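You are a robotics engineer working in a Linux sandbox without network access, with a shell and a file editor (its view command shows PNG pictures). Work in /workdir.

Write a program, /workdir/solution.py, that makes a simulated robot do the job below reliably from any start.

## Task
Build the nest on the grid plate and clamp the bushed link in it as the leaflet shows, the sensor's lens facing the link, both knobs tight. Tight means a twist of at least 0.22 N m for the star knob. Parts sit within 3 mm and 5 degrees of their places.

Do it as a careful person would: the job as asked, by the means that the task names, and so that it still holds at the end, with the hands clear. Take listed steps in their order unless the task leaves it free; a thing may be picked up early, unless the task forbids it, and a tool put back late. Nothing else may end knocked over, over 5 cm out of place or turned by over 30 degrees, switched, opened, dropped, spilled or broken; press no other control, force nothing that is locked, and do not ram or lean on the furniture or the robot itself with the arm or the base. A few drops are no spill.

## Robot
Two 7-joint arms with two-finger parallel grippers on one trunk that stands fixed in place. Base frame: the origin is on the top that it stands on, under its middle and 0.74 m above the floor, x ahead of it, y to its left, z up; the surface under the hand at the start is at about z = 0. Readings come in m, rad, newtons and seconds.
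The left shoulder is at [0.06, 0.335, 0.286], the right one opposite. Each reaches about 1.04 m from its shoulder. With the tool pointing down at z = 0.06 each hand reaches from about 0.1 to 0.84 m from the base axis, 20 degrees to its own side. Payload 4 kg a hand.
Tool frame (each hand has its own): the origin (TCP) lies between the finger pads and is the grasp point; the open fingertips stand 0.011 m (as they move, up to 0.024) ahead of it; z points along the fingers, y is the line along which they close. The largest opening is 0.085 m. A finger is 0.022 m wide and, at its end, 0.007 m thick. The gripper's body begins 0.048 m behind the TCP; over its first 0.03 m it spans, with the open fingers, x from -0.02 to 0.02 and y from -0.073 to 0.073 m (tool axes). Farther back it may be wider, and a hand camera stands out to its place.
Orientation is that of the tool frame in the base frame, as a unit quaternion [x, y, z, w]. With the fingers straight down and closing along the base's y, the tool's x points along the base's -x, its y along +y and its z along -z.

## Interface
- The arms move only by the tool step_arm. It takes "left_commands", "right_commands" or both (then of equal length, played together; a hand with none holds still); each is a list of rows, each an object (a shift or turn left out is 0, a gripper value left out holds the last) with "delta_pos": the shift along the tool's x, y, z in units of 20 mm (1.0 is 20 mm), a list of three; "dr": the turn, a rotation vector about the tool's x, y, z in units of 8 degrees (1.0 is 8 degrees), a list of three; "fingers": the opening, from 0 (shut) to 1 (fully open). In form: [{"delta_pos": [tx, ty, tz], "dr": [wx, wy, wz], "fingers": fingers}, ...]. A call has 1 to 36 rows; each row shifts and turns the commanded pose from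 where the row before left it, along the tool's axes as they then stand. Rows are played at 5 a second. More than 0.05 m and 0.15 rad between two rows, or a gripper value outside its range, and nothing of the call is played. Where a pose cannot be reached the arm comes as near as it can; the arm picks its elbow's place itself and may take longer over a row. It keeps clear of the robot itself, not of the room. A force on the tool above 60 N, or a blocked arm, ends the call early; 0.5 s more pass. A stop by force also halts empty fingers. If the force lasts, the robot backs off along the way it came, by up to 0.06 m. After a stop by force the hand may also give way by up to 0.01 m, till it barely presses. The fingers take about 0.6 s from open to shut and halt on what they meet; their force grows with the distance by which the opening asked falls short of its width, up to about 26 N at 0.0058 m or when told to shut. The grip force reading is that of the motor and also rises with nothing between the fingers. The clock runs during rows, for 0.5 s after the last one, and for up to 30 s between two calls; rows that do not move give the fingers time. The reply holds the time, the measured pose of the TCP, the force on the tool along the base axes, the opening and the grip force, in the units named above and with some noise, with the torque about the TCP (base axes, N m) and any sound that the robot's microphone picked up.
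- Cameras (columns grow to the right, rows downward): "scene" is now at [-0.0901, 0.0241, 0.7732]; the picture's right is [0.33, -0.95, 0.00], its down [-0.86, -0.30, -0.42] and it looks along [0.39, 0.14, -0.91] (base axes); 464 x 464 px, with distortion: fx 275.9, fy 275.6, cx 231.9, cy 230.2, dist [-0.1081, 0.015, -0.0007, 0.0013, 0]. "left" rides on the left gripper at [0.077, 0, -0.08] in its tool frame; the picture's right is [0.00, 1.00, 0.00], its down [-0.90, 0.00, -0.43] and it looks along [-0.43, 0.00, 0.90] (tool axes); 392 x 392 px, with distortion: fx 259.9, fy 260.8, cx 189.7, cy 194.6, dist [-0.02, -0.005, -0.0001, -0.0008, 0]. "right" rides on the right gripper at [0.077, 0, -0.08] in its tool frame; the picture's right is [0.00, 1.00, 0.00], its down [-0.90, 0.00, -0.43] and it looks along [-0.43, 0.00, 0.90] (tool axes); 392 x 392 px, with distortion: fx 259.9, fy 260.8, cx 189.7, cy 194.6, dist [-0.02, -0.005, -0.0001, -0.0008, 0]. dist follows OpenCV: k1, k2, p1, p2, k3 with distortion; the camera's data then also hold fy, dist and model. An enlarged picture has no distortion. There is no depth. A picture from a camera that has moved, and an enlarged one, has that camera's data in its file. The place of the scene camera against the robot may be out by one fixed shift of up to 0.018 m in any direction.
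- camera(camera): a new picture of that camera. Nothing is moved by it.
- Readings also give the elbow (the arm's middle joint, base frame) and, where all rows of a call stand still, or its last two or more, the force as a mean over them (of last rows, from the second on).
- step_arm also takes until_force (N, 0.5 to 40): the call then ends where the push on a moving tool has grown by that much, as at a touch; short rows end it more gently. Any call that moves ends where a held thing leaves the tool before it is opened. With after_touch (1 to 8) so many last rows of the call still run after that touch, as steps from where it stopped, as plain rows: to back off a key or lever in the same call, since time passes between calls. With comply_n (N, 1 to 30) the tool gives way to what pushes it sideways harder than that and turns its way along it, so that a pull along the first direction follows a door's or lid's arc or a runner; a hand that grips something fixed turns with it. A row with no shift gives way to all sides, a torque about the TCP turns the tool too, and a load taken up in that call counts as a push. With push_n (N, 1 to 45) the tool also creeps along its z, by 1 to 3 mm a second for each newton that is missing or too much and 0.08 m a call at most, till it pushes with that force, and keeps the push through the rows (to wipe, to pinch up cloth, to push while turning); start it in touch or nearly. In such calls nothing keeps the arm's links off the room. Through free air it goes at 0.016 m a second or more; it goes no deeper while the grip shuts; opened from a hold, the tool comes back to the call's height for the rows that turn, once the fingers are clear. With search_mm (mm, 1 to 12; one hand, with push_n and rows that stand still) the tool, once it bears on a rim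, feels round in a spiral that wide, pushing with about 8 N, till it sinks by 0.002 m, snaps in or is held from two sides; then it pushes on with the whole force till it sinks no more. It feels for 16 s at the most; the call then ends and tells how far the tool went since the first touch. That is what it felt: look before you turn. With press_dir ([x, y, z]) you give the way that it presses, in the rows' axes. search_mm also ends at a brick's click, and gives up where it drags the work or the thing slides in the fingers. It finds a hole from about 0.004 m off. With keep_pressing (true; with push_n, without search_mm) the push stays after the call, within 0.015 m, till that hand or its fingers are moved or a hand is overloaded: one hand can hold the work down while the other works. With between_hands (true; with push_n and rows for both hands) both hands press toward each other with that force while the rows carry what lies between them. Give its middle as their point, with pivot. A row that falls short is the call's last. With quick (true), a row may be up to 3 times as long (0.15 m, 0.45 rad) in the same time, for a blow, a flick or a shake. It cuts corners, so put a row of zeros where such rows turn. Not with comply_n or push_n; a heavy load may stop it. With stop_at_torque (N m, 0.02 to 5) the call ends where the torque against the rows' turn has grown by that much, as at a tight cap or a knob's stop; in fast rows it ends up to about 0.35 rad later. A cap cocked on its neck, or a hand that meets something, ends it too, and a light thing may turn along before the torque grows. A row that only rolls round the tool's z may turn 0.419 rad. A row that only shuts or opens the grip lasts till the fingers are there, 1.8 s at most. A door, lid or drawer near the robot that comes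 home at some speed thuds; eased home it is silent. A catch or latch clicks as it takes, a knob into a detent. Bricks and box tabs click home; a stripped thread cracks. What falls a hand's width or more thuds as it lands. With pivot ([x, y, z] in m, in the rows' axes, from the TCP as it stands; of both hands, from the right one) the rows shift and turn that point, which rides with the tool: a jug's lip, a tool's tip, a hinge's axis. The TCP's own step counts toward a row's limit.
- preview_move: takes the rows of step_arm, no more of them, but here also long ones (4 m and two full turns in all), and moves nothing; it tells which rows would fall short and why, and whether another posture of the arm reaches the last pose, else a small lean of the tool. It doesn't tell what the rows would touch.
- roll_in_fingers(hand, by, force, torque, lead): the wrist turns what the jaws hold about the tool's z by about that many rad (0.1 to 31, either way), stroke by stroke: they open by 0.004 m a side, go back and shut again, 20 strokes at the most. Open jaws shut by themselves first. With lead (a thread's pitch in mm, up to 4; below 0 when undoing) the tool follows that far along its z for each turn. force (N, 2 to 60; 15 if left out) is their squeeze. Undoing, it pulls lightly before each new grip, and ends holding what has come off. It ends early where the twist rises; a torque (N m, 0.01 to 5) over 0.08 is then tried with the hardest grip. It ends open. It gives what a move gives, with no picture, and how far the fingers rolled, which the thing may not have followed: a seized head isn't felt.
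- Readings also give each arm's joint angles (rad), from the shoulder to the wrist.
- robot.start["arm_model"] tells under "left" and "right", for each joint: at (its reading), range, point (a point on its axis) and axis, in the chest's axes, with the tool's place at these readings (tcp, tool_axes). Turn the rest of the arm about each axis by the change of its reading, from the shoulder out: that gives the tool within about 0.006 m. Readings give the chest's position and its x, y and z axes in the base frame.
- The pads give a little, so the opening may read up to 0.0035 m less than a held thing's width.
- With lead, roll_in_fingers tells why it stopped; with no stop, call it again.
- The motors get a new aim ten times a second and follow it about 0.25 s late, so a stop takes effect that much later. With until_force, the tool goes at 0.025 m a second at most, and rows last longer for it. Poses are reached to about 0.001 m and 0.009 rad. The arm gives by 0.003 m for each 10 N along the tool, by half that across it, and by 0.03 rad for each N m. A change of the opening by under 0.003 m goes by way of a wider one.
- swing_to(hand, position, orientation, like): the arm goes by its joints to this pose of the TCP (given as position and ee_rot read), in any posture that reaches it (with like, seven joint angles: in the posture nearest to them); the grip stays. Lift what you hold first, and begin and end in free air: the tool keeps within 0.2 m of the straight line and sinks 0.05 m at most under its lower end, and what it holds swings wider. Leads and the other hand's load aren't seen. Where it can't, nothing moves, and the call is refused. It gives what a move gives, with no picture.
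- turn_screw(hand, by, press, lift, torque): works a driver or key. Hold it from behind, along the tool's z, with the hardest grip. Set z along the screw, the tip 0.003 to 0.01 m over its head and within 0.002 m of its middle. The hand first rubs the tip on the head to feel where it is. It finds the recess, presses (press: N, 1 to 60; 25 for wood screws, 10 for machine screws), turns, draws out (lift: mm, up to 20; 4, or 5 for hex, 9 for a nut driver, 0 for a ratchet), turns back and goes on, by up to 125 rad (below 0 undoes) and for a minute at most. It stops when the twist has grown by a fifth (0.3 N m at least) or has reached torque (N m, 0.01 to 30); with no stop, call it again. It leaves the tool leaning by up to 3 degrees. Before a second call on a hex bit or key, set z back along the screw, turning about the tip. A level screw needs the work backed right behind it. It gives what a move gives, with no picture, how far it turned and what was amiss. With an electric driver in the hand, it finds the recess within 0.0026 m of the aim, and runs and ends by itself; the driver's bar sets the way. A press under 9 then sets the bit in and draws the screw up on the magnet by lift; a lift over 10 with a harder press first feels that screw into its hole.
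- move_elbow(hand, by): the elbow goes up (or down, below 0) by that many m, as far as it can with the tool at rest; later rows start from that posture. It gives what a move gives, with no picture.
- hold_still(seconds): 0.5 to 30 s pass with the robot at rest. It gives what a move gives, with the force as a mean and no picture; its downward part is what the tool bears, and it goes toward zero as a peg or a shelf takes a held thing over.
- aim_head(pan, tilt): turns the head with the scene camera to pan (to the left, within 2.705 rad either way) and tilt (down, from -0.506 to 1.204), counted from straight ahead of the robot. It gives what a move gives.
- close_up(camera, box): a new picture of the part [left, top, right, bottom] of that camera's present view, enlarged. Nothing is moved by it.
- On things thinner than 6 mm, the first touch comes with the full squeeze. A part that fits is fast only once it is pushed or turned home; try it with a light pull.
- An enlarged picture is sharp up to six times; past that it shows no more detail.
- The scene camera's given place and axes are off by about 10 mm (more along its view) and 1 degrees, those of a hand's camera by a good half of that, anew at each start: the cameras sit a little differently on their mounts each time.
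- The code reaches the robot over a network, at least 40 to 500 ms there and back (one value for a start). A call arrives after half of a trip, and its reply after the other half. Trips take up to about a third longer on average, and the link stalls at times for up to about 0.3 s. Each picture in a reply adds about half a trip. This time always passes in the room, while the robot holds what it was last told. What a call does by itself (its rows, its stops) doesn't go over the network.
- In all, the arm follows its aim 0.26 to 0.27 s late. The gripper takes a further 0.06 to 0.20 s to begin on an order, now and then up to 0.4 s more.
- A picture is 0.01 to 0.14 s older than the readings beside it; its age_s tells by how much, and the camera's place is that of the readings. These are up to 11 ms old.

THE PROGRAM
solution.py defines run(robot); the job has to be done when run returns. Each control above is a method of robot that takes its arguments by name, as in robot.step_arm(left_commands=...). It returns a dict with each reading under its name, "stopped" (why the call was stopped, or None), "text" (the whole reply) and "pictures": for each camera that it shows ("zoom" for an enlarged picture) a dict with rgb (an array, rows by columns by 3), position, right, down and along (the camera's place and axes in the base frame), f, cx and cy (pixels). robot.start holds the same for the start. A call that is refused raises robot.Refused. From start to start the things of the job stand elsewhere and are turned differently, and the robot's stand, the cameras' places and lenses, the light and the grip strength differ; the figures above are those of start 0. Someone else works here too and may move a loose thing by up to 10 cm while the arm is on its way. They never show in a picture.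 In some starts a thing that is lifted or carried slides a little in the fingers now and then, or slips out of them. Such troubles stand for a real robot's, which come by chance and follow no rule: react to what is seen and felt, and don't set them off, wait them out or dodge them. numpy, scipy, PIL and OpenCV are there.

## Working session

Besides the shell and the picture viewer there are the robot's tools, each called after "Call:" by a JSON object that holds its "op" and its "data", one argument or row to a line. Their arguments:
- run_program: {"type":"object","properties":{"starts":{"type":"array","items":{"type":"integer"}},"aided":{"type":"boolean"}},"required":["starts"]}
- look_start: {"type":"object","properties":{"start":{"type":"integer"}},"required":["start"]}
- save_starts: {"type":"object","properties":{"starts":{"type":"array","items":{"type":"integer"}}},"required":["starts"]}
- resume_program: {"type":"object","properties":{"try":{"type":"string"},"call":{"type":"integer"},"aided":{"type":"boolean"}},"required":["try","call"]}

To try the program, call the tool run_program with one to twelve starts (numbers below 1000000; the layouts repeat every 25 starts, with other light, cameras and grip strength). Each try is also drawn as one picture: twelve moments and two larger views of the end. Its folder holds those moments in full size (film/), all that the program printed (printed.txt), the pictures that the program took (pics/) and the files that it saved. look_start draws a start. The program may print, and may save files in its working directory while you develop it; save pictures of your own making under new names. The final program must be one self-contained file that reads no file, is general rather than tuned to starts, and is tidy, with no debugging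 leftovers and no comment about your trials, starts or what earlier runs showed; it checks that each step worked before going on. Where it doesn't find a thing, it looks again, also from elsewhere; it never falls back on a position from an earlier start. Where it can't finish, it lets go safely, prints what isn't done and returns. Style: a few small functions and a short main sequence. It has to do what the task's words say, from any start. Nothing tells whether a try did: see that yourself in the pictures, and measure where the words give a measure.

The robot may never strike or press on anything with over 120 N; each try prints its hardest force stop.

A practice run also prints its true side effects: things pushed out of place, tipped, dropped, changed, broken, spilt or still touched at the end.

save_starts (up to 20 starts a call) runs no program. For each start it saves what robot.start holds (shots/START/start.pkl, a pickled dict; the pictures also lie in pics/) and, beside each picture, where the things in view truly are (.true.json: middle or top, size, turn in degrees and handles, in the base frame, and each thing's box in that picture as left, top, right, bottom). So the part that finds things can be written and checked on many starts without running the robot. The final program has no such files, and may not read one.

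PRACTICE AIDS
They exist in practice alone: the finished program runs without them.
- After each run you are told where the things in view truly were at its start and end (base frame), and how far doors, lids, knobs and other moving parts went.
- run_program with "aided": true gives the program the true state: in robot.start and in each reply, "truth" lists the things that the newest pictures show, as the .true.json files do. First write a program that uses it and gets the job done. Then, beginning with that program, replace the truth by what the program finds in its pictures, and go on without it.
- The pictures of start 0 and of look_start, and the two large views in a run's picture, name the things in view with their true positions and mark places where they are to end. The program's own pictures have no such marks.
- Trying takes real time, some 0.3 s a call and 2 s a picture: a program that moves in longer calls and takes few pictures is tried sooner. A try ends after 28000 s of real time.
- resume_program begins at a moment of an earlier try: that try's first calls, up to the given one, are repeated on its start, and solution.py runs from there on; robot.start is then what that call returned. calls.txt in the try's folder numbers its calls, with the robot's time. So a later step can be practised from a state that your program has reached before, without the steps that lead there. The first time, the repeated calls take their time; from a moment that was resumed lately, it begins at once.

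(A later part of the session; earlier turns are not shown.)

```bash
cd /workdir; sed -n 50,90p src/30_arm.py; cat src/40_cell.py src/50_room.py src/55_calib.py
```

```text
        model = start["arm_model"][side]
        chest = shift(*start["chest position"])
        chest[:3, :3] = np.array(start["chest axes"]).T
        self.points = place(chest, np.array(model["point"]))
        self.axes = unit(np.array(model["axis"]) @ chest[:3, :3].T)
        self.rest = np.array(model["at"])
        self.low, self.high = np.array(model["range"]).T + np.array([[0.06], [-0.06]])
        tool = shift(*model["tcp"])
        tool[:3, :3] = Rotation.from_matrix(np.array(model["tool_axes"]).T).as_matrix()
        self.tool = chest @ tool
        self.screws = np.zeros((7, 4, 4))
        self.screws[:, :3, :3] = np.cross(np.eye(3), self.axes[:, None])
        self.screws[:, :3, 3] = np.cross(self.points, self.axes)

    def chain(self, joints):
        """Tool poses, joint points and joint axes."""
        angles = (joints - self.rest)[..., None, None]
        frames = np.eye(4) + np.sin(angles) * self.screws + (1 - np.cos(angles)) * (self.screws @ self.screws)
        for i in range(1, 7):
            frames[:, i] = frames[:, i - 1] @ frames[:, i]
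        points = (frames[..., :3, :3] @ self.points[..., None])[..., 0] + frames[..., :3, 3]
        return frames[:, 6] @ self.tool, points, (frames[..., :3, :3] @ self.axes[..., None])[..., 0]

    def elbow_up(self, goals):
        """Rough postures with the elbow high, facing the goals."""
        wrists = goals[:, :3, 3] - 0.31 * goals[:, :3, 2] - self.points[1]
        joints = np.tile([0, 0.5, 0, 1.6, 0, 1.0, 0], (len(goals), 1))
        joints[:, 0] = self.axes[0, 2] * np.arctan2(wrists[:, 1], wrists[:, 0])
        poses, _, axes = self.chain(joints)
        x, wanted = poses[:, :3, 0], goals[:, :3, 0]
        joints[:, 6] = np.arctan2(np.sum(np.cross(x, wanted) * axes[:, 6], 1), np.sum(x * wanted, 1))
        return joints

    def solve(self, goals, near=None):
        """Postures for the tool poses, and which of them get there."""
        goals = np.reshape(goals, (-1, 4, 4))
        joints = self.elbow_up(goals) if near is None else np.broadcast_to(near, (len(goals), 7)).copy()
        for round_ in range(16):
            poses, points, axes = self.chain(joints)
            left = goals[:, :3, :3] @ poses[:, :3, :3].transpose(0, 2, 1)
            twist = (left - left.transpose(0, 2, 1))[:, (2, 0, 1), (1, 2, 0)]

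# ---------------------------------------------------------------- the work cell

def note(text):
    print(text, flush=True)


class Cell:
    """The robot and what is known of its surroundings."""

    def __init__(self, robot):
        self.robot = robot
        self.readings = dict(robot.start)
        self.arms = [Arm(self, side) for side in ("left", "right")]
        self.mount, self.white = np.eye(4), np.full(3, 170.0)
        self.chance = np.random.default_rng(0)
        self.plate = None
        self.room = []          # the fixed things round the robot
        self.parts = []         # the loose things whose poses are known
        self.trails = []        # where things were last before they got lost
        self.fixtures = [Thing("slab", turn("y", 90)), Thing("pole", shift(z=0.1) @ turn("y", -16)),
                         Thing("mast", turn("z", np.degrees(self.readings["head pan, tilt"][0])))]
        self.fixtures += [Thing("shoulder", shift(*arm.linkage.points[0, :2])) for arm in self.arms]

    def call(self, name, **arguments):
        try:
            reply = getattr(self.robot, name)(**arguments)
        except self.robot.Refused as refusal:
            raise Trouble(f"{name} was refused: {refusal}") from refusal
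        self.readings.update(reply)
        return reply

    def obstacles(self):
        return self.fixtures + self.room + self.parts

    def of_kind(self, kind):
        return [part for part in self.parts if part.kind == kind]

    def missing(self):
        return [kind for kind in KINDS if len(self.of_kind(kind)) < KINDS[kind].count]

    def lose(self, part):
        self.parts.remove(part)
        self.trails.append(part.middle)

    def picture(self, camera, lens, at=None, reach=None):
        if at is None:
            return self.call("camera", camera=camera)["pictures"][camera]
        size = len(lens.rgb)
        half = np.clip(reach * lens.scale(at), size / 12, size / 2)
        u, v = np.clip(lens.project(np.array(at)), half, size - half)
        box = [float(edge) for edge in (u - half, v - half, u + half, v + half)]
        return self.call("close_up", camera=camera, box=box)["pictures"]["zoom"]

    def look(self, at=None, reach=None):
        """A picture from the scene camera, enlarged to the given reach round a point."""
        lens = View(self.robot.start["pictures"]["scene"], self.mount)
        view = View(self.picture("scene", lens, at, reach), self.mount)
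        view.white, view.limbs = self.white, np.vstack([arm.limbs() for arm in self.arms])
        return view


# ---------------------------------------------------------------- finding the fixed things

def level_grid(middle, half, step, z):
    """A square of points at one height; the first index runs along x."""
    ticks = np.arange(-half, half + step / 2, step)
    x, y = np.meshgrid(middle[0] + ticks, middle[1] + ticks, indexing="ij")
    return np.stack([x, y, np.full(x.shape, z)], -1)


def find_plate(view, middle, half, yaws):
    """The plate's rough pose from the pattern of dark holes, and how clear that pattern is."""
    step = 2.5 * MM
    points = level_grid(middle, half + 0.14, step, PLATE_TOP)
    grey = np.log(sample(view.rgb, view.project(points)).mean(-1) + 10)
    around = np.min([np.roll(ndimage.gaussian_filter(grey, 1.2), (round(7 * np.cos(a)), round(7 * np.sin(a))), (0, 1))
                     for a in np.arange(8) * np.pi / 4], 0)
    dark = np.clip(around - ndimage.gaussian_filter(grey, 1.2), 0, 0.4) * view.inside(view.project(points))
    dark = ndimage.gaussian_filter(ndimage.maximum_filter(dark, 2), 0.7) / 0.4
    rim, best = int(0.14 / step), (0, None)
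    for yaw in yaws:
        offsets = np.round(place(turn("z", yaw), np.c_[HOLES, np.zeros(len(HOLES))] * MM) / step).astype(int)
        score = sum(dark[rim + i:i - rim, rim + j:j - rim] for i, j, _ in offsets) / len(HOLES)
        i, j = np.unravel_index(score.argmax(), score.shape)
        if score[i, j] > best[0]:
            best = score[i, j], shift(*points[rim + i, rim + j]) @ turn("z", yaw)
    return best[1], best[0]


def find_leaflet(view, plate):
    """The leaflet leans behind the plate, facing it; its pose is that of its lower edge."""
    foot = plate @ shift(0.22, 0, -PLATE_TOP)
    poses = [foot @ turn("z", yaw) @ turn("y", LEAFLET_LEAN) for yaw in range(-8, 9, 2)]
    pose = scan(SHAPES["leaflet"], poses, [view], lattice(0.13, 5 * MM), 5 * MM)[0][1]
    return fit(SHAPES["leaflet"], pose, [view], level(0.01, 0.03), 2 * COARSE)


def find_room(cell):
    """Finds the plate and its surroundings, roughly, before the cameras are calibrated."""
    for view in (View(cell.robot.start["pictures"]["scene"]), None):
        if view is None:
            for arm in cell.arms:
                arm.park()
            view = cell.look()
        pose, clarity = find_plate(view, (0.3, 0.1), 0.4, range(-90, 90, 2))
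        if clarity > 0.35:
            cell.plate = Thing("plate", fit(SHAPES["plate"], pose, [view], level(0.005, 0.03), 1.5 * COARSE)[0])
            map_room(cell, view, margin=0.02)
            return
    raise Trouble("the grid plate is not in sight")


def map_room(cell, view, margin=0.0):
    """Notes the plate with its studs, the leaflet and the wall behind it as obstacles."""
    plate = cell.plate.pose
    leaflet = find_leaflet(view, plate)[0] @ shift(-margin)
    wall = plate @ shift(local(plate, leaflet[:3, 3])[0] + LEAFLET_DEPTH)
    cell.room = [cell.plate, Thing("leaflet", leaflet), Thing("slab", wall)]
    cell.room += [Thing("stud", plate @ shift(x * MM, y * MM)) for x, y in STUDS]

# ---------------------------------------------------------------- calibration on the plate

def viewpoints(arm, target, yaws, tilts, distances, aside=0.0):
    """Tool poses that aim the camera at the target, with (yaw, tilt, distance) of each.

    At yaw 0 the camera is on the side away from the shoulder; at tilt 25 it looks straight down.
    """
    outward = np.degrees(np.arctan2(*(target - arm.linkage.points[0])[1::-1]))
    choices = np.array([(yaw, tilt, distance) for yaw in yaws for tilt in tilts for distance in distances])
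    poses = []
    for yaw, tilt, distance in choices:
        pose = turn("z", outward + 180 + yaw) @ DOWN @ turn("y", tilt)
        pose[:3, 3] = target - place(pose @ CAMERA, np.array([aside, -0.08 * distance, distance]))
        poses.append(pose)
    return np.array(poses), choices


def take_viewpoint(arm, poses, costs):
    """Goes to the cheapest of the poses that the arm can take with ease and room."""
    joints, reached = arm.linkage.solve(poses)
    costs = costs + strain(joints) + 0.3 * np.abs(joints - arm.joints).max(1) + failure_costs(arm, poses)
    balls = gripper_balls(FULL_OPENING)
    high = (carried(balls, poses) @ (0, 0, 1, -1)).min(1) > CRUISE
    order = [i for i in np.argsort(costs) if reached[i] and high[i] and costs[i] < 25][:100]
    if order:
        for i in np.array(order)[arm.gaps(joints[order], balls).min(1) > 0.02][:3]:
            try:
                arm.other.park()
                arm.travel(poses[i], joints[i])
                if arm.opening < 0.9 * FULL_OPENING:
                    arm.set_fingers(FULL_OPENING)
                return True
            except Trouble as trouble:
                note(f"Trying another viewpoint: {trouble}")
    return False


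def failure_costs(arm, poses):
    """Costs that steer the arm away from tool poses like those that did not work."""
    costs = np.zeros(len(poses))
    for failure in arm.failures:
        turned = np.sum((poses[:, :3, :3] - failure[:3, :3]) ** 2, (1, 2)) / 2
        nearness = np.exp(-np.sum((poses[:, :3, 3] - failure[:3, 3]) ** 2, 1) / 0.08 ** 2)
        costs += nearness * (2 + 4 * np.exp(-turned / 0.5 ** 2))
    return costs


def fit_mount(views, mount, plate, plate_spreads, reaches):
    """Fits the camera's mount and the plate's pose to the holes in all the views."""
    def poses_of(numbers):
        return plate @ nudge(numbers[6:]), [view.given @ mount @ nudge(numbers[:6]) for view in views]

    numbers, share = adjust(SHAPES["plate"], views, poses_of, [0.012] * 3 + [0.015] * 3 + plate_spreads, reaches)
    pose, cameras = poses_of(numbers)
    for view, camera in zip(views, cameras):
        view.pose = camera
    return mount @ nudge(numbers[:6]), pose, share


CALIBRATION_VIEWS = [(-100, 20, 0.34, 0), (-105, -12, 0.22, 0.06), (0, 40, 0.25, -0.08), (0, 10, 0.2, 0.08),
                     (105, 0, 0.2, -0.06), (100, 30, 0.27, 0.08)]


def calibrate(arm, spread):
    """Looks at the plate from several sides to learn how the hand's camera sits."""
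    cell, views = arm.cell, []
    arm.other.park()
    plate = cell.plate.pose
    sense = 1 if arm.joints[6] * arm.linkage.tool[2, 2] * arm.linkage.axes[6, 2] > 0 else -1
    for yaw, tilt, distance, aside in CALIBRATION_VIEWS:
        poses, choices = viewpoints(arm, plate[:3, 3], sense * yaw + np.arange(-60, 61, 15),
                                    tilt + np.arange(-30, 31, 10), [distance, distance + 0.05], aside)
        if not take_viewpoint(arm, poses, np.sum(((choices - (sense * yaw, tilt, distance)) / (20, 10, 0.05)) ** 2, 1)):
            continue
        view = arm.look()
        seen = sight_plate(cell, view)
        if seen is not None:
            views.append((view, seen))
            plate = seen if len(views) == 1 else plate
    if len(views) < 4:
        raise Trouble(f"the {arm.side} camera did not see the plate well")
    solve_mount(cell, arm, views, spread)


def solve_mount(cell, camera, sightings, spread):
    """Finds the mount for which all sightings tell of one plate, then refines it on the edges."""
    holes = np.c_[GRID, np.zeros(len(GRID))] * MM
    plate_spreads = np.array([spread, spread, min(spread, MM), 0, 0, 2 * spread])
    spreads = np.r_[[0.012] * 3, [0.015] * 3, plate_spreads + 1e-6]

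    def misses(numbers):
        mount, plate = nudge(numbers[:6]), cell.plate.pose @ nudge(numbers[6:])
        return np.concatenate([numbers / spreads] + [
            (view.project(place(plate, holes), view.given @ mount) - view.project(place(seen, holes))).ravel()
            for view, seen in sightings])

    numbers = least_squares(misses, np.zeros(12), loss="soft_l1", x_scale=spreads).x
    views = [view for view, _ in sightings]
    camera.mount, cell.plate.pose, share = fit_mount(
        views, nudge(numbers[:6]), cell.plate.pose @ nudge(numbers[6:]), list(plate_spreads), FINE)
    if share < 0.55:
        raise Trouble("a camera could not be calibrated")
    top = place(cell.plate.pose, lattice(0.09, 0.01))
    camera.white = np.median(np.vstack([sample(view.rgb, view.project(top[view.sees(top)])) for view in views]), 0)


def sight_plate(cell, view):
    """Where the view alone puts the plate; None if it does not show it clearly."""
    plate = cell.plate.pose
    rough, clarity = find_plate(view, plate[:2, 3], 0.06, heading(plate) + np.arange(-4, 5))
    if clarity < 0.4:
        return None
    return fit(SHAPES["plate"], rough, [view], [0.005, 0.005, 0.012, 0.015, 0.015, 0.03], WIDE)[0]


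def calibrate_scene(cell):
    view = cell.look(cell.plate.pose[:3, 3], 0.2)
    seen = sight_plate(cell, view)
    if seen is None:
        raise Trouble("the scene camera did not see the plate well")
    solve_mount(cell, cell, [(view, seen)], 0.0)


def get_bearings(cell):
    """Finds the plate and the room, and calibrates all three cameras on the plate."""
    left, right = cell.arms
    find_room(cell)
    calibrate(right, 0.03)
    right.park()
    calibrate_scene(cell)
    map_room(cell, cell.look())
    calibrate(left, MM)
```

```bash
cd /workdir; cat src/60_find.py src/65_search.py
```

```text
# ---------------------------------------------------------------- recognising the loose things

WORK_AREA = np.array([[-0.38, -0.64], [0.39, 0.64]])       # in the plate's frame
SURE, LIKELY, FAINT = 0.6, 0.47, 0.36       # shares of an outline that a picture bears out

Reading = namedtuple("Reading", "share thing")


def ground(cell, points):
    """The height of what lies under each point: the bench, the plate, the board or the stand."""
    heights = np.zeros(len(points))
    for thing in cell.obstacles():
        if thing.kind in ("plate", "board", "stand"):
            x, y, _ = local(thing.pose, points).T
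            for x0, x1, y0, y1, _, top in thing.shape.boxes:
                over = (x > x0) & (x < x1) & (y > y0) & (y < y1)
                heights[over] = np.maximum(heights[over], thing.pose[2, 3] + top)
            if thing.kind == "stand":
                heights[np.hypot(np.abs(x) - 30 * MM, y) < 7.5 * MM] = 8 * MM
    return heights


def resting(kind, attitude):
    """The pose in which a thing so turned rests on the origin."""
    pose = attitude @ shift(z=-SHAPES[kind].middle[2])
    return shift(z=-place(pose, np.vstack([SHAPES[kind].edges[:, :3], [0, 0, 0]]))[:, 2].min()) @ pose


def bench_points(cell, step):
    """A grid of points on the ground all over the work area."""
    x, y = np.meshgrid(*[np.arange(low, high, step) for low, high in WORK_AREA.T], indexing="ij")
    points = place(cell.plate.pose, np.stack([x, y, 0 * x], -1))
    points[..., 2] = ground(cell, points.reshape(-1, 3)).reshape(x.shape)
    return points


def seeds(cell, view, kind):
    """Points on the ground behind which the view shows an unexplained patch of the kind's paint."""
    step, tint, size = 3 * MM, KINDS[kind].tint, np.sort(SHAPES[kind].size)
    points = bench_points(cell, step)
    pixels = view.project(points)
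    paint = sample(view.tints[tint], pixels) * view.inside(pixels)
    if kind == "pad":
        paint += 0.5 * sample(view.tints["pale"], pixels) * (ndimage.maximum_filter(paint, 5) > 0.5)
    painted = paint > 0.1
    spots = points[painted] + 3 * MM * UP
    view.things = cell.obstacles()
    open_ = view.sees(spots, 2.5 * MM)
    for thing, holes, radius in [(cell.plate, GRID, 12)] + [(board, BOARD_HOLES, 9) for board in cell.of_kind("board")]:
        spans = np.linalg.norm(local(thing.pose, spots)[:, None, :2] - np.array(holes) * MM, axis=-1)
        open_ &= (spans.min(1) > radius * MM) | (tint in ("yellow", "orange"))
    paint[painted] *= open_ & ((tint != "blue") | (spots[:, 2] < 4 * MM))
    blur = np.clip(0.3 * np.sqrt(size[1] * size[2]), 6 * MM, 0.02)
    paint = ndimage.gaussian_filter(paint, blur / step)
    peaks = (paint == ndimage.maximum_filter(paint, int(3 * blur / step))) & (paint > (0.6 if kind == "board" else 0.2))
    found = points[peaks][np.argsort(-paint[peaks])[:3 if size[2] > 0.2 else 6]]
    for stand in cell.of_kind("stand") if kind == "washer" else ():
        bosses = place(stand.pose, np.array([(-30, 0, 14.5), (30, 0, 14.5)]) * MM)
        found = np.vstack([bosses[view.sees(bosses)], found])
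    return found


def attitudes(kind, upright):
    """The ways a thing may be turned: upright, or any way that it can come to rest."""
    period, length = KINDS[kind].period, SHAPES[kind].size.max()
    step = np.clip(np.degrees(0.014 / length), 4, 15)
    level_ones = [turn("z", yaw) for yaw in np.arange(0, period or 1, step)]
    if upright:
        return level_ones
    if kind == "link":
        leans = [turn("y", a) @ turn("x", b) for a in (-14, 0, 14) for b in (-30, 0, 30, 165)]
    elif kind == "strap":
        leans = [turn("x", a) @ turn("y", b) for a in (0, 12, 25, 40) for b in (0, 45, 90, 135)]
    else:
        leans = [turn("y", a) @ turn("z", b) for a in range(18, 91 if kind == "washer" else 181, 18)
                 for b in {"sensor": (0, 30, 60), "knob": (0, 30)}.get(kind, [0])]
    return level_ones + [turn("z", yaw) @ pose for pose in leans for yaw in np.arange(0, 360, 1.2 * step)]


def in_sight(view, thing):
    """The share of a thing's outline that the view shows."""
    return view.sees(place(thing.pose, thing.shape.outline(local(thing.pose, view.eye))[:, :3])).mean()


def filled(views, thing):
    """Whether enough of the thing's picture has its paint."""
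    core, tint = place(thing.pose, thing.shape.core), KINDS[thing.kind].tint
    values = np.concatenate([sample(view.tints[tint], view.project(core))[view.sees(core)] for view in views])
    return values.sum() / (len(values) + 1) > (0.12 if tint in ("pale", "black") else 0.33)


def stands_out(view, thing):
    """Whether the thing's paint ends at its outline."""
    mask = np.zeros(view.rgb.shape[:2], np.uint8)
    pixels = view.project(place(thing.pose, thing.shape.edges[:, :3]))
    cv2.fillConvexPoly(mask, cv2.convexHull(pixels.round().astype(np.int32)), 1)
    away = cv2.distanceTransform(1 - mask, cv2.DIST_L2, 3) / view.scale(thing.middle)
    rim = view.tints[KINDS[thing.kind].tint][(away > 2 * MM) & (away < 7 * MM)]
    return rim.sum() < 0.25 * (len(rim) + 1)


def lens_turn(views, pose):
    """The quarter turn of a sensor's pose that puts its dark marks where the views show no yellow."""
    def darkness(quarter):
        turned = pose @ turn("z", quarter)
        points, normals = place(turned, SENSOR_MARKS[:, :3]), SENSOR_MARKS[:, 3:] @ turned[:3, :3].T
        values = np.concatenate([sample(view.tints["yellow"], view.project(points))[
            view.sees(points) & (np.sum(unit(view.eye - points) * normals, 1) > 0.2)] for view in views])
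        return (0.5 - values).sum() / (len(values) + 3) + 0.1 * (quarter == 0)

    return max((0, 90, 180, 270), key=darkness)


def refit(cell, thing, views, spread=4 * MM, reaches=COARSE):
    """Fits a thing to the views, from its present pose. Returns a reading of it as a new thing."""
    for view in views:
        view.things = [other for other in cell.obstacles() if other is not thing]
    swing = spread / thing.shape.radius
    spin = swing * bool(KINDS[thing.kind].period)
    spreads = level(spread, spin) if thing.upright else [spread] * 3 + [swing, swing, spin]
    pose, share = fit(thing.shape, thing.pose, views, spreads, reaches, axes=thing.pose)
    if thing.kind == "sensor" and (quarter := lens_turn(views, pose)):
        pose, share = fit(thing.shape, pose @ turn("z", quarter), views, spreads, FINE, axes=pose)
    seen = Thing(thing.kind, squared(thing.kind, pose), thing.upright)
    seen.sharpness = views[0].scale(seen.middle)
    return Reading(share, seen)


def embedded(cell, thing):
    """Whether the thing would be partly inside something else."""
    core = np.c_[place(thing.pose, thing.shape.core), np.zeros(len(thing.shape.core))]
    near = [other for other in cell.obstacles() if np.linalg.norm(other.middle - thing.middle) < other.shape.radius + thing.shape.radius]
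    return np.mean(clearance(core[:, None], near).min(1) < -MM) > 0.1


def guesses(cell, views, kind, seed, upright):
    """The likeliest poses for a thing on the first view's line of sight to the seed."""
    shape, tint = SHAPES[kind], KINDS[kind].tint
    sight = (views[0].eye - seed) / (views[0].eye - seed)[2]
    on_sight = lambda height: seed + sight * (height - seed[2])
    step = np.clip(0.05 * shape.size.max(), 2.5 * MM, 7 * MM)
    slides = lattice(max(0.016, (0.35 if upright else 0.45) * shape.size.max()), step)
    floors = [0.0] + [height for height in (3 * MM, 8 * MM, 14 * MM, 22 * MM, PLATE_TOP) if tint != "blue" and np.any(
        np.abs(ground(cell, on_sight(height + shape.middle[2]) + 0.7 * slides) - height) < MM)]
    if not upright and len(views) > 1:
        floors, slides = [max(seed[2] - 0.04, 0)], lattice(slides.max(), step, 0.04)
    elif not upright:
        floors = [floor for floor in floors if floor in (0, 22 * MM, PLATE_TOP)]
    around = np.vstack([on_sight(height) + 1.5 * slides[::7] * (1, 1, 0) for height in (0.005, 0.06)])
    for view in views:
        view.things = [thing for thing in cell.obstacles() if thing.hides(around, view.eye, -4 * MM).any()]
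    best, rests = [], [resting(kind, attitude) for attitude in attitudes(kind, upright)]
    for floor in floors:
        poses = [shift(*on_sight(floor + place(pose, shape.middle)[2])[:2], floor) @ pose for pose in rests]
        if slides[:, 2].any():
            poses = [shift(*seed[:2], floor) @ pose for pose in rests]
        found = [pose for merit, pose in scan(shape, poses, views, slides, step, tint)[:60] if merit > 0.35]
        best += found[:3] if upright else [pose for pose in found if not embedded(cell, Thing(kind, pose))][:6 * len(views)]
    return best + [pose @ turn("z", 180) for pose in best[:1] if kind == "link"]


def recognise(cell, views, kind, seed, upright):
    """The best reading of a patch in the first view as a thing of this kind, or None."""
    reaches = COARSE if upright and SHAPES[kind].radius < 0.05 else WIDE
    readings = [refit(cell, Thing(kind, pose, upright), views, 5 * MM, reaches)
                for pose in guesses(cell, views, kind, seed, upright)]
    return max((reading for reading in readings if plausible(cell, views, reading.thing)),
               key=lambda reading: reading.share, default=None)


def grounded(cell, thing):
    return abs(ground(cell, thing.pose[None, :3, 3])[0] - thing.pose[2, 3]) < 1.5 * MM


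def plausible(cell, views, thing):
    """Whether the thing shows well enough, has its paint, has ground and is not inside something else."""
    if thing.upright and not grounded(cell, thing):
        return False
    shown = max(in_sight(view, thing) for view in views)
    return (shown > (0.4 if thing.kind == "board" else 0.55) and not embedded(cell, thing)
            and filled(views, thing) and (thing.kind != "stand" or stands_out(views[0], thing)))


# ---------------------------------------------------------------- keeping track of the loose things

def close_up(camera, thing):
    return camera.look(thing.middle, thing.shape.radius + 0.012)


def confirm(cell, camera, view):
    """Checks the loose things that a view shows: updates their poses, forgets those that are gone."""
    for part in [part for part in cell.parts if not part.placed]:
        view.things = [thing for thing in cell.obstacles() if thing is not part]
        if part.upright and KINDS[part.kind].tint != "blue" and not grounded(cell, part):
            cell.lose(part)
            continue
        if view.scale(part.middle) < 500 or in_sight(view, part) < (0.35 if part.kind == "board" else 0.7):
            continue
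        share, seen = refit(cell, part, [view], 2 * MM if part.upright else 0.5 * MM)
        doubtful = share < SURE or apart(seen.pose, part.pose) > 3 * MM or not filled([view], seen)
        if doubtful and part.shape.radius < 0.1:
            share, seen = refit(cell, part, [close_up(camera, part)], 3 * MM if part.upright else 0.5 * MM)
        if share < FAINT:
            note(f"The {part.kind} is no longer where it was.")
            cell.lose(part)
        elif part.upright and share > SURE and (doubtful or seen.sharpness > part.sharpness):
            part.pose, part.sharpness = seen.pose, seen.sharpness


def study(cell, camera, view):
    """Checks the known things against a view, then looks in it for missing ones that stand upright."""
    confirm(cell, camera, view)
    for kinds in (["board"], ["stand"], ["link", "strap"], ["bush", "knob", "sensor", "pin", "pad", "washer", "post"]):
        readings = [recognise(cell, [view], kind, seed, True)
                    for kind in kinds if kind in cell.missing() for seed in seeds(cell, view, kind)]
        for share, thing in sorted(filter(None, readings), key=lambda reading: -reading.share):
            view.things = cell.obstacles()
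            if share > LIKELY and thing.kind in cell.missing() and plausible(cell, [view], thing):
                if thing.shape.radius < 0.1:
                    share, thing = refit(cell, thing, [close_up(camera, thing)], 2 * MM, COARSE[1:])
                if share > (LIKELY if thing.kind == "stand" else SURE):
                    cell.parts.append(thing)


def vantage(cell, target, distance, unlike=None):
    """Brings a hand's camera to where it sees round the target, from another side than unlike."""
    spots = target + distance * np.array([(0, 0, 0.05), (0.1, 0, 0.05), (-0.1, 0, 0.05), (0, 0.1, 0.05), (0, -0.1, 0.05)])
    others = [thing for thing in cell.obstacles() if np.linalg.norm(thing.middle - target) > 0.01]
    effort = lambda arm: abs(np.linalg.norm(target - arm.linkage.points[0]) - 0.4) + 0.2 * arm.parked
    for arm in sorted(cell.arms, key=effort):
        poses, choices = viewpoints(arm, target, range(-180, 180, 20), (-15, 0, 15, 30), (distance, distance + 0.06))
        eyes = (poses @ CAMERA)[:, :3, 3]
        hidden = np.mean([np.any([thing.hides(eyes, spot) for thing in others], 0) for spot in spots], 0)
        costs = 10 * hidden + (choices[:, 1] / 20) ** 2 + 15 * (choices[:, 2] - distance)
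        if unlike is not None:
            costs += 10 * ramp(unit(eyes - target) @ unit(unlike - target), 0.6, 1)
        if take_viewpoint(arm, poses, costs):
            return arm
    return None


def two_views(cell, target, reach):
    """Close views of a place from two sides, as far as the arms can get there."""
    views = []
    for _ in range(2):
        arm = vantage(cell, target, 0.16 + reach, views[0].eye if views else None)
        if arm:
            views.append(arm.look(target, reach))
    return views


def inspect(cell, guess):
    """Looks closely at what may be a thing in any attitude, and notes it if it is."""
    if guess.kind not in cell.missing() or embedded(cell, guess):
        return
    views = two_views(cell, guess.middle, guess.shape.radius + 0.025)
    if len(views) < 2:
        return
    readings = [refit(cell, guess, views, 5 * MM, WIDE)] * (not guess.upright)
    for kind in sorted(cell.missing(), key=lambda kind: kind != guess.kind):
        if KINDS[kind].tint == KINDS[guess.kind].tint:
            readings += [recognise(cell, views, kind, guess.middle, upright) for upright in {True, guess.upright}]
    readings = [reading for reading in readings if reading and plausible(cell, views, reading.thing)]
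    best = max(readings, key=lambda reading: reading.share + 0.04 * reading.thing.upright, default=None)
    if best and best.share > LIKELY:
        cell.parts.append(best.thing)


def suspects(cell, camera, views):
    """Readings of the views' unexplained patches as missing things in any attitude, the best first."""
    readings = []
    for kind in sorted(cell.missing(), key=lambda kind: len(attitudes(kind, False))):
        patches, tried = [(view, seed) for view in views for seed in seeds(cell, view, kind)[:4]], []
        for view, seed in patches:
            explained = any(share > SURE and thing.hides(seed[None], view.eye, -5 * MM)[0] for share, thing in readings)
            if explained or sum(np.linalg.norm(seed - other) < 0.02 for other in tried) > 1:
                continue
            tried.append(seed)
            reading = recognise(cell, [view], kind, seed, KINDS[kind].tint == "blue")
            if reading and reading.share > LIKELY:
                readings.append(refit(cell, reading.thing, [close_up(camera, reading.thing)], 3 * MM))
    return sorted(readings, key=lambda reading: -reading.share)


def trail_views(cell, trails):
    """Views of the places where things got lost."""
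    for trail in trails:
        arm = vantage(cell, trail * (1, 1, 0) + 0.02 * UP, 0.3)
        if arm:
            yield arm, [arm.look()]


def bench_views(cell, distance, overview, most):
    """Views that cover the bench: an overview in tiles, then the hands' views of what it leaves out."""
    points = bench_points(cell, 0.03).reshape(-1, 3) + 0.015 * UP
    spans = np.linalg.norm(points[:, None] - points, axis=-1)
    unseen = np.exp(-np.sum((local(cell.plate.pose, points)[:, :2] / (0.4, 0.7)) ** 2, 1))
    for count in range(most):
        if overview and count == 0:
            for arm in cell.arms:
                arm.park()
            camera, views = cell, [cell.look(place(cell.plate.pose, np.array([x, y, -0.02])), 0.22)
                                   for y in (0.42, 0.15, -0.15, -0.42) for x in (0.17, -0.15)]
        else:
            unseen *= clearance(np.c_[points, 0 * unseen][:, None], cell.obstacles()).min(1) > 0.01
            gains = np.exp(-(spans / (0.35 * distance)) ** 2) @ unseen
            if gains.max() < 1:
                return
            unseen[spans[gains.argmax()] < 0.2 * distance] = 0
            camera = vantage(cell, points[gains.argmax()], distance)
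            views = [camera.look()] if camera else []
        yield camera, views
        for view in views:
            view.things = cell.fixtures + cell.room
            unseen[view.sees(points, 0.01) & view.sees(points + 0.03 * UP, 0.01)] = 0


def search(cell):
    """Looks for the missing things: where they got lost, all over the bench, then from closer."""
    trails, cell.trails = cell.trails, []
    for sweep in (trail_views(cell, trails), bench_views(cell, 0.34, True, 9), bench_views(cell, 0.26, False, 22)):
        doubts = []
        for camera, views in sweep if cell.missing() else ():
            for view in views:
                study(cell, camera, view)
            readings = suspects(cell, camera, views)
            doubts += [reading for reading in readings if FAINT < reading.share < SURE]
            for reading in readings:
                if reading.share >= SURE:
                    inspect(cell, reading.thing)
            if not cell.missing():
                break
        for reading in sorted(doubts, key=lambda reading: -reading.share)[:4]:
            inspect(cell, reading.thing)
    cell.trails = []
```

```bash
cd /workdir; cat src/70_plan.py src/80_steps.py src/90_main.py
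```

```text
# ---------------------------------------------------------------- planning grips

ROUND = range(0, 360, 15)


def across(width, height, bites, yaws=(0,), cost=0.0, along=0):
    """Grips on a level line through a part (mm). Bites tell how far the tips reach past the line."""
    return [(turn("z", yaw) @ shift(along * MM, 0, height * MM), width * MM, bite * MM, cost + 1.2 * rank)
            for yaw in yaws for rank, bite in enumerate(bites)]


GRIPS = {
    "pad": across(23.8, 27, (9, 6, 3)) + across(23.8, 19, (4,), cost=3),
    "pin": across(23.8, 27, (9, 6, 3)) + across(23.8, 19, (4,), cost=3),
    "post": across(19.8, 42, (11, 6, 3)) + across(19.8, 30, (6, 3), cost=1.5),
    "sensor": across(22, 48, (11, 7, 4), (90, 270)) + across(22, 30, (6, 3), (90, 270), 2)
              + across(22, 48, (9, 4), (0, 180), 3) + across(22, 28, (6, 3), (0, 180), 4),
    "link": across(48, 27, (8, 5), (90, 270)) + across(48, 27, (8,), (45, 135, 225, 315), 1),
    "bush": across(35.8, 31, (4, 2)) + across(28.2, 12, (6,), cost=4),
    "strap": across(24, 7, (4.5, 3), (90,)) + across(24, 7, (4.5,), (90,), 3, 25) + across(24, 7, (4.5,), (90,), 3, -25),
    "washer": across(26, 4, (2.8, 2)),
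    "knob": across(35, 15, (6, 3)) + across(35, 19, (2,), cost=2),
}
# The turns about its own axis that make no difference to gripping or seating a part.
SPINS = {kind: [0] if kind in ("sensor", "link") else [0, 180] if kind == "strap" else ROUND for kind in GRIPS}

Hold = namedtuple("Hold", "cost pose width opening")       # pose: the tool's in the part's frame
Goals = namedtuple("Goals", "poses costs seats")           # seats: how many of the first are the seat
Plan = namedtuple("Plan", "cost part arm hold goals")


@cache
def swept_balls(width, opening):
    """The gripper's bulk as it comes to a part and shuts on it."""
    return gripper_balls(opening) + (0, 0, tip_ahead(width) - tip_ahead(opening), 0)


def off_itself(kind, options):
    """Those of the holds, all of one width and opening, that keep the open fingers off the part."""
    balls = carried(swept_balls(options[0].width, options[0].opening), np.array([hold.pose for hold in options]))
    least = min(1.5 * MM, 0.3 * (options[0].opening - options[0].width))
    return [hold for hold, gap in zip(options, clearance(balls, [Thing(kind, np.eye(4))])) if gap > least]


@cache
def holds(kind):
    """The proper ways to hold a part, best first."""
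    found, tilts = [], [(tilt, DOWN @ turn("y", tilt)) for tilt in range(-180, 180, 10)]
    for line, width, bite, cost in GRIPS[kind]:
        for play, play_cost in ((10 * MM, 0), (5 * MM, 1.5)):
            found += off_itself(kind, [Hold(cost + play_cost + 1.5 * bool(aside) + abs(tilt) / 100,
                                            line @ turned @ shift(aside, 0, bite - tip_ahead(width)), width, width + play)
                                       for tilt, turned in tilts for aside in (0, 5 * MM, -5 * MM)])
    return sorted(found, key=lambda hold: hold.cost)


def makeshift_holds(part, chance):
    """Pinches from above, tried at random, for a part that lies where no proper hold has room."""
    skin, found = part.shape.scatter(20000, 0, 0.5 * MM), []
    for _ in range(9000):
        tips = nudge([0, 0, 0, *chance.normal(0, 0.25, 2), 0]) @ turn("z", chance.uniform(0, 360)) @ DOWN
        tips[:3, 3] = part.middle + chance.normal(0, 0.2 * part.shape.radius, 3)
        tips = inverse(part.pose) @ tips
        points = local(tips, skin)
        points = points[(np.abs(points[:, 0]) < 11 * MM) & (points[:, 2] < 0)]
        firm = points[(np.abs(points[:, 0]) < 9 * MM) & (points[:, 2] < -2 * MM), 1]
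        if len(firm) < 30 or np.ptp(points[:, 1]) > min(np.ptp(firm) + 1.5 * MM, 0.07):
            continue
        low, high = points[:, 1].min(), points[:, 1].max()
        skew = points[points[:, 1] < low + 2 * MM].mean(0) - points[points[:, 1] > high - 2 * MM].mean(0)
        width, play = round(high - low, 3), chance.choice([3, 5, 8]) * MM
        cost = (4 + 9 * MM / play + (np.hypot(*skew[::2]) / (0.2 * width)) ** 2 + (8 * MM / points[:, 2].min()) ** 2
                + (local(tips, part.shape.middle)[0] / 0.02) ** 2)
        if cost < 20:
            found += off_itself(part.kind, [Hold(cost, tips @ shift(0, (low + high) / 2, -tip_ahead(width)), width, width + play)])
    return sorted(found, key=lambda hold: hold.cost)


def crowding(gaps, far=0.02):
    """The cost of passing close to things; without end where a gap is too small."""
    cost = lambda gap: (3 * MM / np.clip(gap, 1e-4, far)) ** 1.5
    return np.sum(np.where(gaps > 0.7 * MM, cost(gaps) - cost(far), np.inf), -1)


def hand_costs(cell, part, hold, tools, limits):
    """The costs of coming to the tool poses from above, as far as the gripper alone goes."""
    things, balls = [thing for thing in cell.obstacles() if thing is not part], swept_balls(hold.width, hold.opening)
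    slants = np.degrees(np.arccos(np.clip(-tools[:, 2, 2], -1, 1)))
    costs = np.where(slants < 72, (slants / 35) ** 2 + (tools[:, 2, 1] / 0.3) ** 2, np.inf)
    gaps = np.full((len(tools), len(things)), 0.02)
    for height in (0, 0.012, 0.03):
        good = np.flatnonzero(costs + crowding(gaps) < limits)
        if not len(good):
            break
        gaps[good] = np.minimum(gaps[good], clearance(carried(balls, shift(z=height) @ tools[good]), things, 0.02))
    return costs + crowding(gaps)


def arm_costs(arm, part, hold, tools, costs, limit):
    """Adds what the arm's posture costs, for the cheaper ones of the tool poses."""
    costs = costs + failure_costs(arm, tools)
    good = np.flatnonzero(costs < limit)
    good, result = good[np.argsort(costs[good])[:48]], np.full(len(tools), np.inf)
    if len(good):
        joints, reached = arm.linkage.solve(tools[good])
        easy = reached & (costs[good] + strain(joints) < limit)
        good, joints = good[easy], joints[easy]
    if len(good):
        above, reached = arm.linkage.solve(shift(z=HOVER) @ tools[good], joints)
        balls = swept_balls(hold.width, hold.opening)
        gaps = arm.gaps(np.vstack([joints, above]), balls[balls[:, 3] > 24 * MM], part)
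        extra = (crowding(gaps / 4, 0.01).reshape(2, -1).max(0) + np.maximum(strain(joints), strain(above))
                 + 0.1 * np.abs(joints - arm.joints).max(1))
        result[good] = np.where(reached, costs[good] + extra, np.inf)
    return result


def best_goal(arm, part, hold, goals, limit):
    """The cost and the index of the best goal for a part that is held so."""
    extras = goals.costs.copy()
    if part.kind == "knob" and (np.hypot(*place(hold.pose, 0.015 * UP)[:2]) > 2 * MM or lean(hold.pose) < 177):
        extras[:goals.seats] = np.inf       # the wrist can only turn a knob that lies on its axis
    tools = goals.poses @ hold.pose
    costs = arm_costs(arm, part, hold, tools, extras + hand_costs(arm.cell, part, hold, tools, limit - extras), limit)
    return costs.min(), costs.argmin()


def plan_transfer(cell, part, options, goals, limit):
    """The best of the holds with which the part can be taken and brought to one of the goals, or None."""
    spins, best = np.array([turn("z", spin) for spin in SPINS[part.kind]]), None
    for hold in options:
        spare = limit - hold.cost - goals.costs.min() - 0.5
        if spare < 0:
            break
        tools = part.pose @ spins @ hold.pose
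        hand = hand_costs(cell, part, hold, tools, spare)
        for arm in cell.arms if hand.min() < spare else ():
            starts = hold.cost + 0.3 * arm.parked + arm_costs(arm, part, hold, tools, hand, spare)
            if starts.min() + goals.costs.min() < limit:
                cost = starts.min() + best_goal(arm, part, hold, goals, limit - starts.min())[0]
                if cost < limit:
                    limit, best = cost, Plan(cost, part, arm, hold._replace(pose=spins[starts.argmin()] @ hold.pose), goals)
    return best


def free_spots(cell, part):
    """A few open places on the bench, handy for the arms and not far from the part and the plate."""
    points = bench_points(cell, 0.025).reshape(-1, 3)
    x, y, _ = local(cell.plate.pose, points).T
    things = [thing for thing in cell.obstacles()[1:] if thing is not part]
    gaps = clearance(np.c_[points + 0.02 * UP, 0 * x][:, None], things, 0.25).min(1) - part.shape.radius
    reaches = [np.linalg.norm(points[:, :2] - arm.linkage.points[0, :2], axis=1) for arm in cell.arms]
    costs = (0.6 * np.linalg.norm(points - part.middle, axis=1) + np.hypot(x, y)
             + 2 * np.min(np.abs(np.array(reaches) - 0.42), 0) + 10 * np.maximum(0.08 - gaps, 0))
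    costs[(gaps < 0.012) | (points[:, 2] > 0) | (x < -0.28) | (x > 0.3) | (np.abs(y) > 0.5)] = np.inf
    spots = []
    while len(spots) < 5 and np.isfinite(costs.min()):
        spots.append(points[costs.argmin()])
        costs[np.linalg.norm(points - spots[-1], axis=1) < 0.12] = np.inf
    return spots


def righting_costs(cell, poses):
    """How hard it is for the arms to take a part that lies so from above its top end."""
    ways = np.array([turn("z", np.degrees(np.arctan2(pose[1, 2], pose[0, 2]))) @ turn("y", 45) @ DOWN for pose in poses])
    ways[:, :3, 3] = poses[:, :3, 3]
    costs = []
    for arm in cell.arms:
        for flip in (0, 180):
            joints, reached = arm.linkage.solve(ways @ turn("z", flip))
            balls = gripper_balls(0.03)
            costs.append(np.where(reached, strain(joints), 15)
                         + crowding(arm.gaps(joints, balls[balls[:, 3] > 24 * MM], arm.load) / 4, 0.01))
    return np.minimum(np.min(costs, 0), 15)


def goals_for(cell, part, seat, detour_cost):
    """Where a part may be brought: to its seat, or else onto the bench, upright or lying handily."""
    seats = [seat @ turn("z", spin) for spin in (SPINS[part.kind] if seat is not None else ())]
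    spots = [shift(*spot) for spot in free_spots(cell, part)]
    laid = lambda attitude: [spot @ resting(part.kind, turn("z", yaw) @ attitude) for spot in spots for yaw in ROUND]
    ranks = 0.5 * np.repeat(np.arange(len(spots)), len(ROUND))
    poses, costs = seats + laid(np.eye(4)), np.r_[np.zeros(len(seats)), detour_cost + ranks]
    if lean(part.pose) > 20 and spots:
        attitudes = [shift(*-part.pose[:3, 3]) @ part.pose]
        if lean(part.pose) > 120:
            attitudes = [turn("y", 90) @ turn("z", spin) for spin in range(0, 360, 90)]
        for attitude in attitudes:
            poses += laid(attitude)
            costs = np.r_[costs, 2 * detour_cost + ranks + righting_costs(cell, np.array(poses[-len(ranks):]))]
    return Goals(np.array(poses), costs, len(seats))


def next_plan(cell, kind, seat, attempt):
    """What to take next so as to fill the seat: a part for it, or one that is in the way."""
    loose = sorted((part for part in cell.parts if part.kind in GRIPS and not part.placed), key=lambda part: not part.upright)
    wanted = ([part for part in loose if np.abs(local(cell.plate.pose, part.middle)[:2] / (0.105, 0.13)).max() < 1]
              or [part for part in loose if part.kind == kind])
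    near = [part for part in loose if part not in wanted
            and any(np.linalg.norm(part.middle - other.middle) < part.shape.radius + 0.08 for other in wanted)]
    best = None
    for parts, proper, limit in ((wanted, True, 50), (wanted, False, 70), (near, True, 40)):
        for part in parts:
            goals = goals_for(cell, part, seat if part.kind == kind and proper else None, 12 + 4 * attempt)
            options = holds(part.kind) if proper else makeshift_holds(part, cell.chance)
            if len(goals.poses):
                best = plan_transfer(cell, part, options, goals, best.cost if best else limit + 10 * attempt) or best
        if best:
            return best
    raise Trouble(f"no way to take a {kind} was found")


# ---------------------------------------------------------------- taking a part

def sight(cell, arm, part):
    """Checks from above that the part is still there, and where exactly."""
    study(cell, arm, arm.look())
    if part in cell.parts:
        share, seen = refit(cell, part, [close_up(arm, part)], 3 * MM if part.upright else MM)
        if share > FAINT:
            part.pose = seen.pose
            return
        cell.lose(part)
    raise Trouble(f"the {part.kind} is not where it was")


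def take(cell, plan):
    """Grips the part and lifts it."""
    _, part, arm, hold, _ = plan
    arm.other.park()
    if abs(arm.opening - hold.opening) > 1.5 * MM:
        arm.set_fingers(hold.opening)
    arm.travel(shift(z=HOVER) @ part.pose @ hold.pose)
    sight(cell, arm, part)
    goal = part.pose @ hold.pose
    if arm.off(shift(z=HOVER) @ goal) > 0.02 or np.isinf(hand_costs(cell, part, hold, goal[None], np.inf)[0]):
        raise Trouble(f"the {part.kind} needs another grip")
    arm.glide(shift(z=0.03) @ goal, 0.01)
    touched = arm.glide(goal, 5 * MM, until_force=5)
    if arm.off(goal) < (3 if touched else 7) * MM:
        arm.set_fingers(0)
    if not 0.5 * hold.width < arm.opening < min(hold.width + 3 * MM, hold.opening - MM):
        arm.failures.append(goal)
        cell.lose(part)
        arm.withdraw(hold.opening)
        raise Trouble(f"the fingers did not close on the {part.kind}")
    # The jaws centre and square the part; the other errors of the tool's pose stay in the grip.
    errors = twist_of(inverse(arm.pose) @ goal) * (1, 0, 1, 0, 1, part.kind == "link")
    arm.load, arm.hold, arm.grip = part, hold, nudge(errors) @ inverse(hold.pose)
    arm.glide(shift(z=HOVER) @ goal, 0.01)


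def grip_guesses(arm, view):
    """Poses that the held part may have slid or rolled into, the likeliest first."""
    kind, middle = arm.load.kind, place(arm.grip, arm.load.shape.middle)
    lines = {tuple(line[:3, :3].round(3).ravel()): line[:3, :3] for line, *_ in GRIPS[kind]}
    attitudes = [arm.grip[:3, :3]] + [(line @ DOWN[:3, :3]).T for line in lines.values()]
    poses = []
    for attitude in attitudes:
        for tilt in range(0, 360, 6):
            pose = turn("y", tilt)
            pose[:3, :3] = pose[:3, :3] @ attitude
            poses.append(view.tool @ shift(*middle) @ pose @ shift(*-arm.load.shape.middle))
    slides = lattice(0.016, 2 * MM)[:, (0, 2, 1)] @ view.tool[:3, :3].T
    return [pose for _, pose in scan(arm.load.shape, poses, [view], slides, 2 * MM, KINDS[kind].tint)[:8]]


def see_grip(arm):
    """Looks at the held part and corrects the grip if it has shifted. Returns whether it had."""
    part = arm.load
    view = arm.look(place(arm.pose @ arm.grip, part.shape.middle), part.shape.radius + 0.02)
    expected = view.tool @ arm.grip
    spreads = np.array([4 * MM, MM, 4 * MM, 0.02, 0.15, {"link": 0.08, "knob": 0.3}.get(part.kind, 0.02)])
    fit_from = lambda pose: fit(part.shape, pose, [view], spreads, COARSE, view.tool)
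    merit = lambda pair: pair[1]
    pose, share = fit(part.shape, expected, [view], spreads * (0.1, 0.5, 0.1, 0.5, 0.1, 1), FINE, view.tool)
    pose, share = max((pose, share + 0.05), fit_from(expected), key=merit)
    if share < SURE:
        pose, share = max((pose, share + 0.08), *map(fit_from, grip_guesses(arm, view)), key=merit)
    if share < LIKELY:
        raise Trouble(f"the {part.kind} does not show well in the fingers")
    points = part.shape.edges[:, :3] * (1 if KINDS[part.kind].period >= 180 else UP)
    moves = np.linalg.norm(view.project(place(pose, points)) - view.project(place(expected, points)), axis=1)
    if moves.max() / view.scale(pose[:3, 3]) < 1.5 * MM:
        return False
    arm.grip = inverse(view.tool) @ pose
    arm.hold = arm.hold._replace(pose=inverse(arm.grip))
    return True


# ---------------------------------------------------------------- putting it down

def bring(arm, goals):
    """Carries the held part to just above its best goal. Returns that goal and whether it is the seat."""
    part = arm.load
    for _ in range(3):
        cost, index = best_goal(arm, part, arm.hold, goals, goals.costs.max() + 50)
        if np.isinf(cost):
            break
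        target, seating = goals.poses[index], index < goals.seats
        arm.travel(shift(z=ENTRY[part.kind] * seating + 0.025) @ target @ inverse(arm.grip))
        if not seating or not see_grip(arm):
            return target, seating
    raise Trouble(f"the {part.kind} cannot be put down as it is held")


def let_go(arm):
    part, arm.load = arm.load, None
    part.pose = arm.pose @ arm.grip
    arm.withdraw(arm.hold.opening)
    return part


def set_down(cell, arm, target):
    """Lowers the held part until it stands on something, and leaves it there."""
    goal = target @ inverse(arm.grip)
    arm.glide(shift(z=-0.012) @ goal, 4 * MM, until_force=3)
    part = let_go(arm)
    part.upright = lean(target) < 3 and abs(part.pose[2, 3]) < 3 * MM
    if part.upright:
        part.pose = shift(*part.pose[:2, 3]) @ turn("z", heading(part.pose))
    else:
        cell.lose(part)
        inspect(cell, part)


def press_home(arm, target):
    """Lowers the held part into its seat, feeling for the way in where it catches."""
    part = arm.load
    depth = THREAD if part.kind == "knob" else 0.0
    height = lambda: (arm.pose @ arm.grip)[2, 3] - target[2, 3] - depth
    for _ in range(3):
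        goal = target @ inverse(arm.grip)
        arm.glide(shift(z=ENTRY[part.kind] + 4 * MM) @ goal, 0.01)
        arm.glide(shift(z=-1.5 * MM) @ goal, 2 * MM, until_force=6)
        for _ in range(2):
            if height() > 1.5 * MM:
                arm.play([], rests=3, push_n=9, search_mm=3, press_dir=(-arm.pose[2, :3]).tolist())
        if height() <= 1.5 * MM:
            centred = shift(z=height()) @ goal
            if not depth and arm.off(centred) > 1.2 * MM:
                arm.glide(centred, MM, until_force=4)
            return
        arm.glide(shift(z=ENTRY[part.kind] + 0.015 - height() - depth) @ arm.aim, 5 * MM)
        see_grip(arm)
    arm.failures.append(goal)
    raise Trouble(f"the {part.kind} would not go home")


def tighten(arm, target):
    """Spins the held knob down its stud until the twist rises to the torque."""
    knob, arm.load = arm.load, None
    for _ in range(8):
        stopped = arm.command("roll_in_fingers", by=20, force=20, torque=KNOB_TORQUE, lead=THREAD_PITCH)
        knob.pose = target @ shift(z=(arm.pose @ arm.grip)[2, 3] - target[2, 3])
        tight = "torque asked" in str(stopped)
        if tight or apart(knob.pose, target) > ENTRY["knob"] or knob.pose[2, 3] < target[2, 3] - 3 * MM:
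            break
    arm.withdraw(arm.opening)
    return tight


def misfit(cell, part, seat, views):
    """What the views show to be wrong with a part in its seat; None if nothing is."""
    part.pose, part.upright = seat, False
    share, seen = refit(cell, part, views, 2 * MM)
    period = KINDS[part.kind].period
    yaw = (heading(inverse(seat) @ seen.pose) + period / 2) % period - period / 2 if period >= 180 else 0
    if share < FAINT:
        return "is not in its seat"
    if np.linalg.norm(seen.middle - part.middle) > 2.3 * MM or lean(seen.pose) > 4 or abs(yaw) > 3.5:
        part.pose = seen.pose
        return "sits askew"
    return None


def seat_part(cell, arm, target):
    """Puts the held part into its seat and looks whether it sits there."""
    part = arm.load
    press_home(arm, target)
    tight = tighten(arm, target) if part.kind == "knob" else let_go(arm)
    fault = misfit(cell, part, target, [close_up(arm, Thing(part.kind, target))])
    if fault and (views := two_views(cell, part.middle, part.shape.radius + 0.015)):
        fault = misfit(cell, part, target, views)
    if fault == "is not in its seat":
        cell.lose(part)
    if fault or not tight:
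        raise Trouble(f"the {part.kind} {fault or 'is not tight'}")
    part.placed = True


def unload(cell, arm):
    """Frees a hand of its part: on an open spot if it gets there, else straight down."""
    try:
        target = bring(arm, goals_for(cell, arm.load, None, 0))[0]
    except Trouble as trouble:
        note(f"Setting the part down where the hand is: {trouble}")
        target = shift(z=-arm.pose[2, 3]) @ arm.pose @ arm.grip
    if arm.load is not None:
        set_down(cell, arm, target)


def install(cell, kind, seat):
    """Fills one seat, whatever regrips and searches that takes."""
    for attempt in range(12):
        try:
            for arm in cell.arms:
                if arm.load is not None:
                    unload(cell, arm)
            if cell.trails or all(part.placed for part in cell.of_kind(kind)):
                search(cell)
            plan = next_plan(cell, kind, seat, attempt)
            take(cell, plan)
            see_grip(plan.arm)
            target, seating = bring(plan.arm, plan.goals)
            if seating:
                return seat_part(cell, plan.arm, target)
            set_down(cell, plan.arm, target)
        except Trouble as trouble:
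            note(f"Another go at the {kind}: {trouble}")
    raise Trouble(f"the {kind} could not be put in its place")


def stand_down(cell):
    """Empties the hands and takes them clear of the work."""
    for arm in cell.arms:
        try:
            if arm.load is not None:
                unload(cell, arm)
            arm.park()
        except Trouble as trouble:
            note(f"While standing down: {trouble}")


def run(robot):
    cell, steps = Cell(robot), list(SEATS)
    try:
        get_bearings(cell)
        search(cell)
        while steps:
            kind, pose = steps[0]
            install(cell, kind, cell.plate.pose @ pose)
            note(f"A {kind} is in its place.")
            steps.pop(0)
        note("The nest is built and both knobs are tight.")
    except Trouble as trouble:
        note(f"Stopping, as {trouble}. Not in place: {', '.join(kind for kind, _ in steps)}.")
    stand_down(cell)
```

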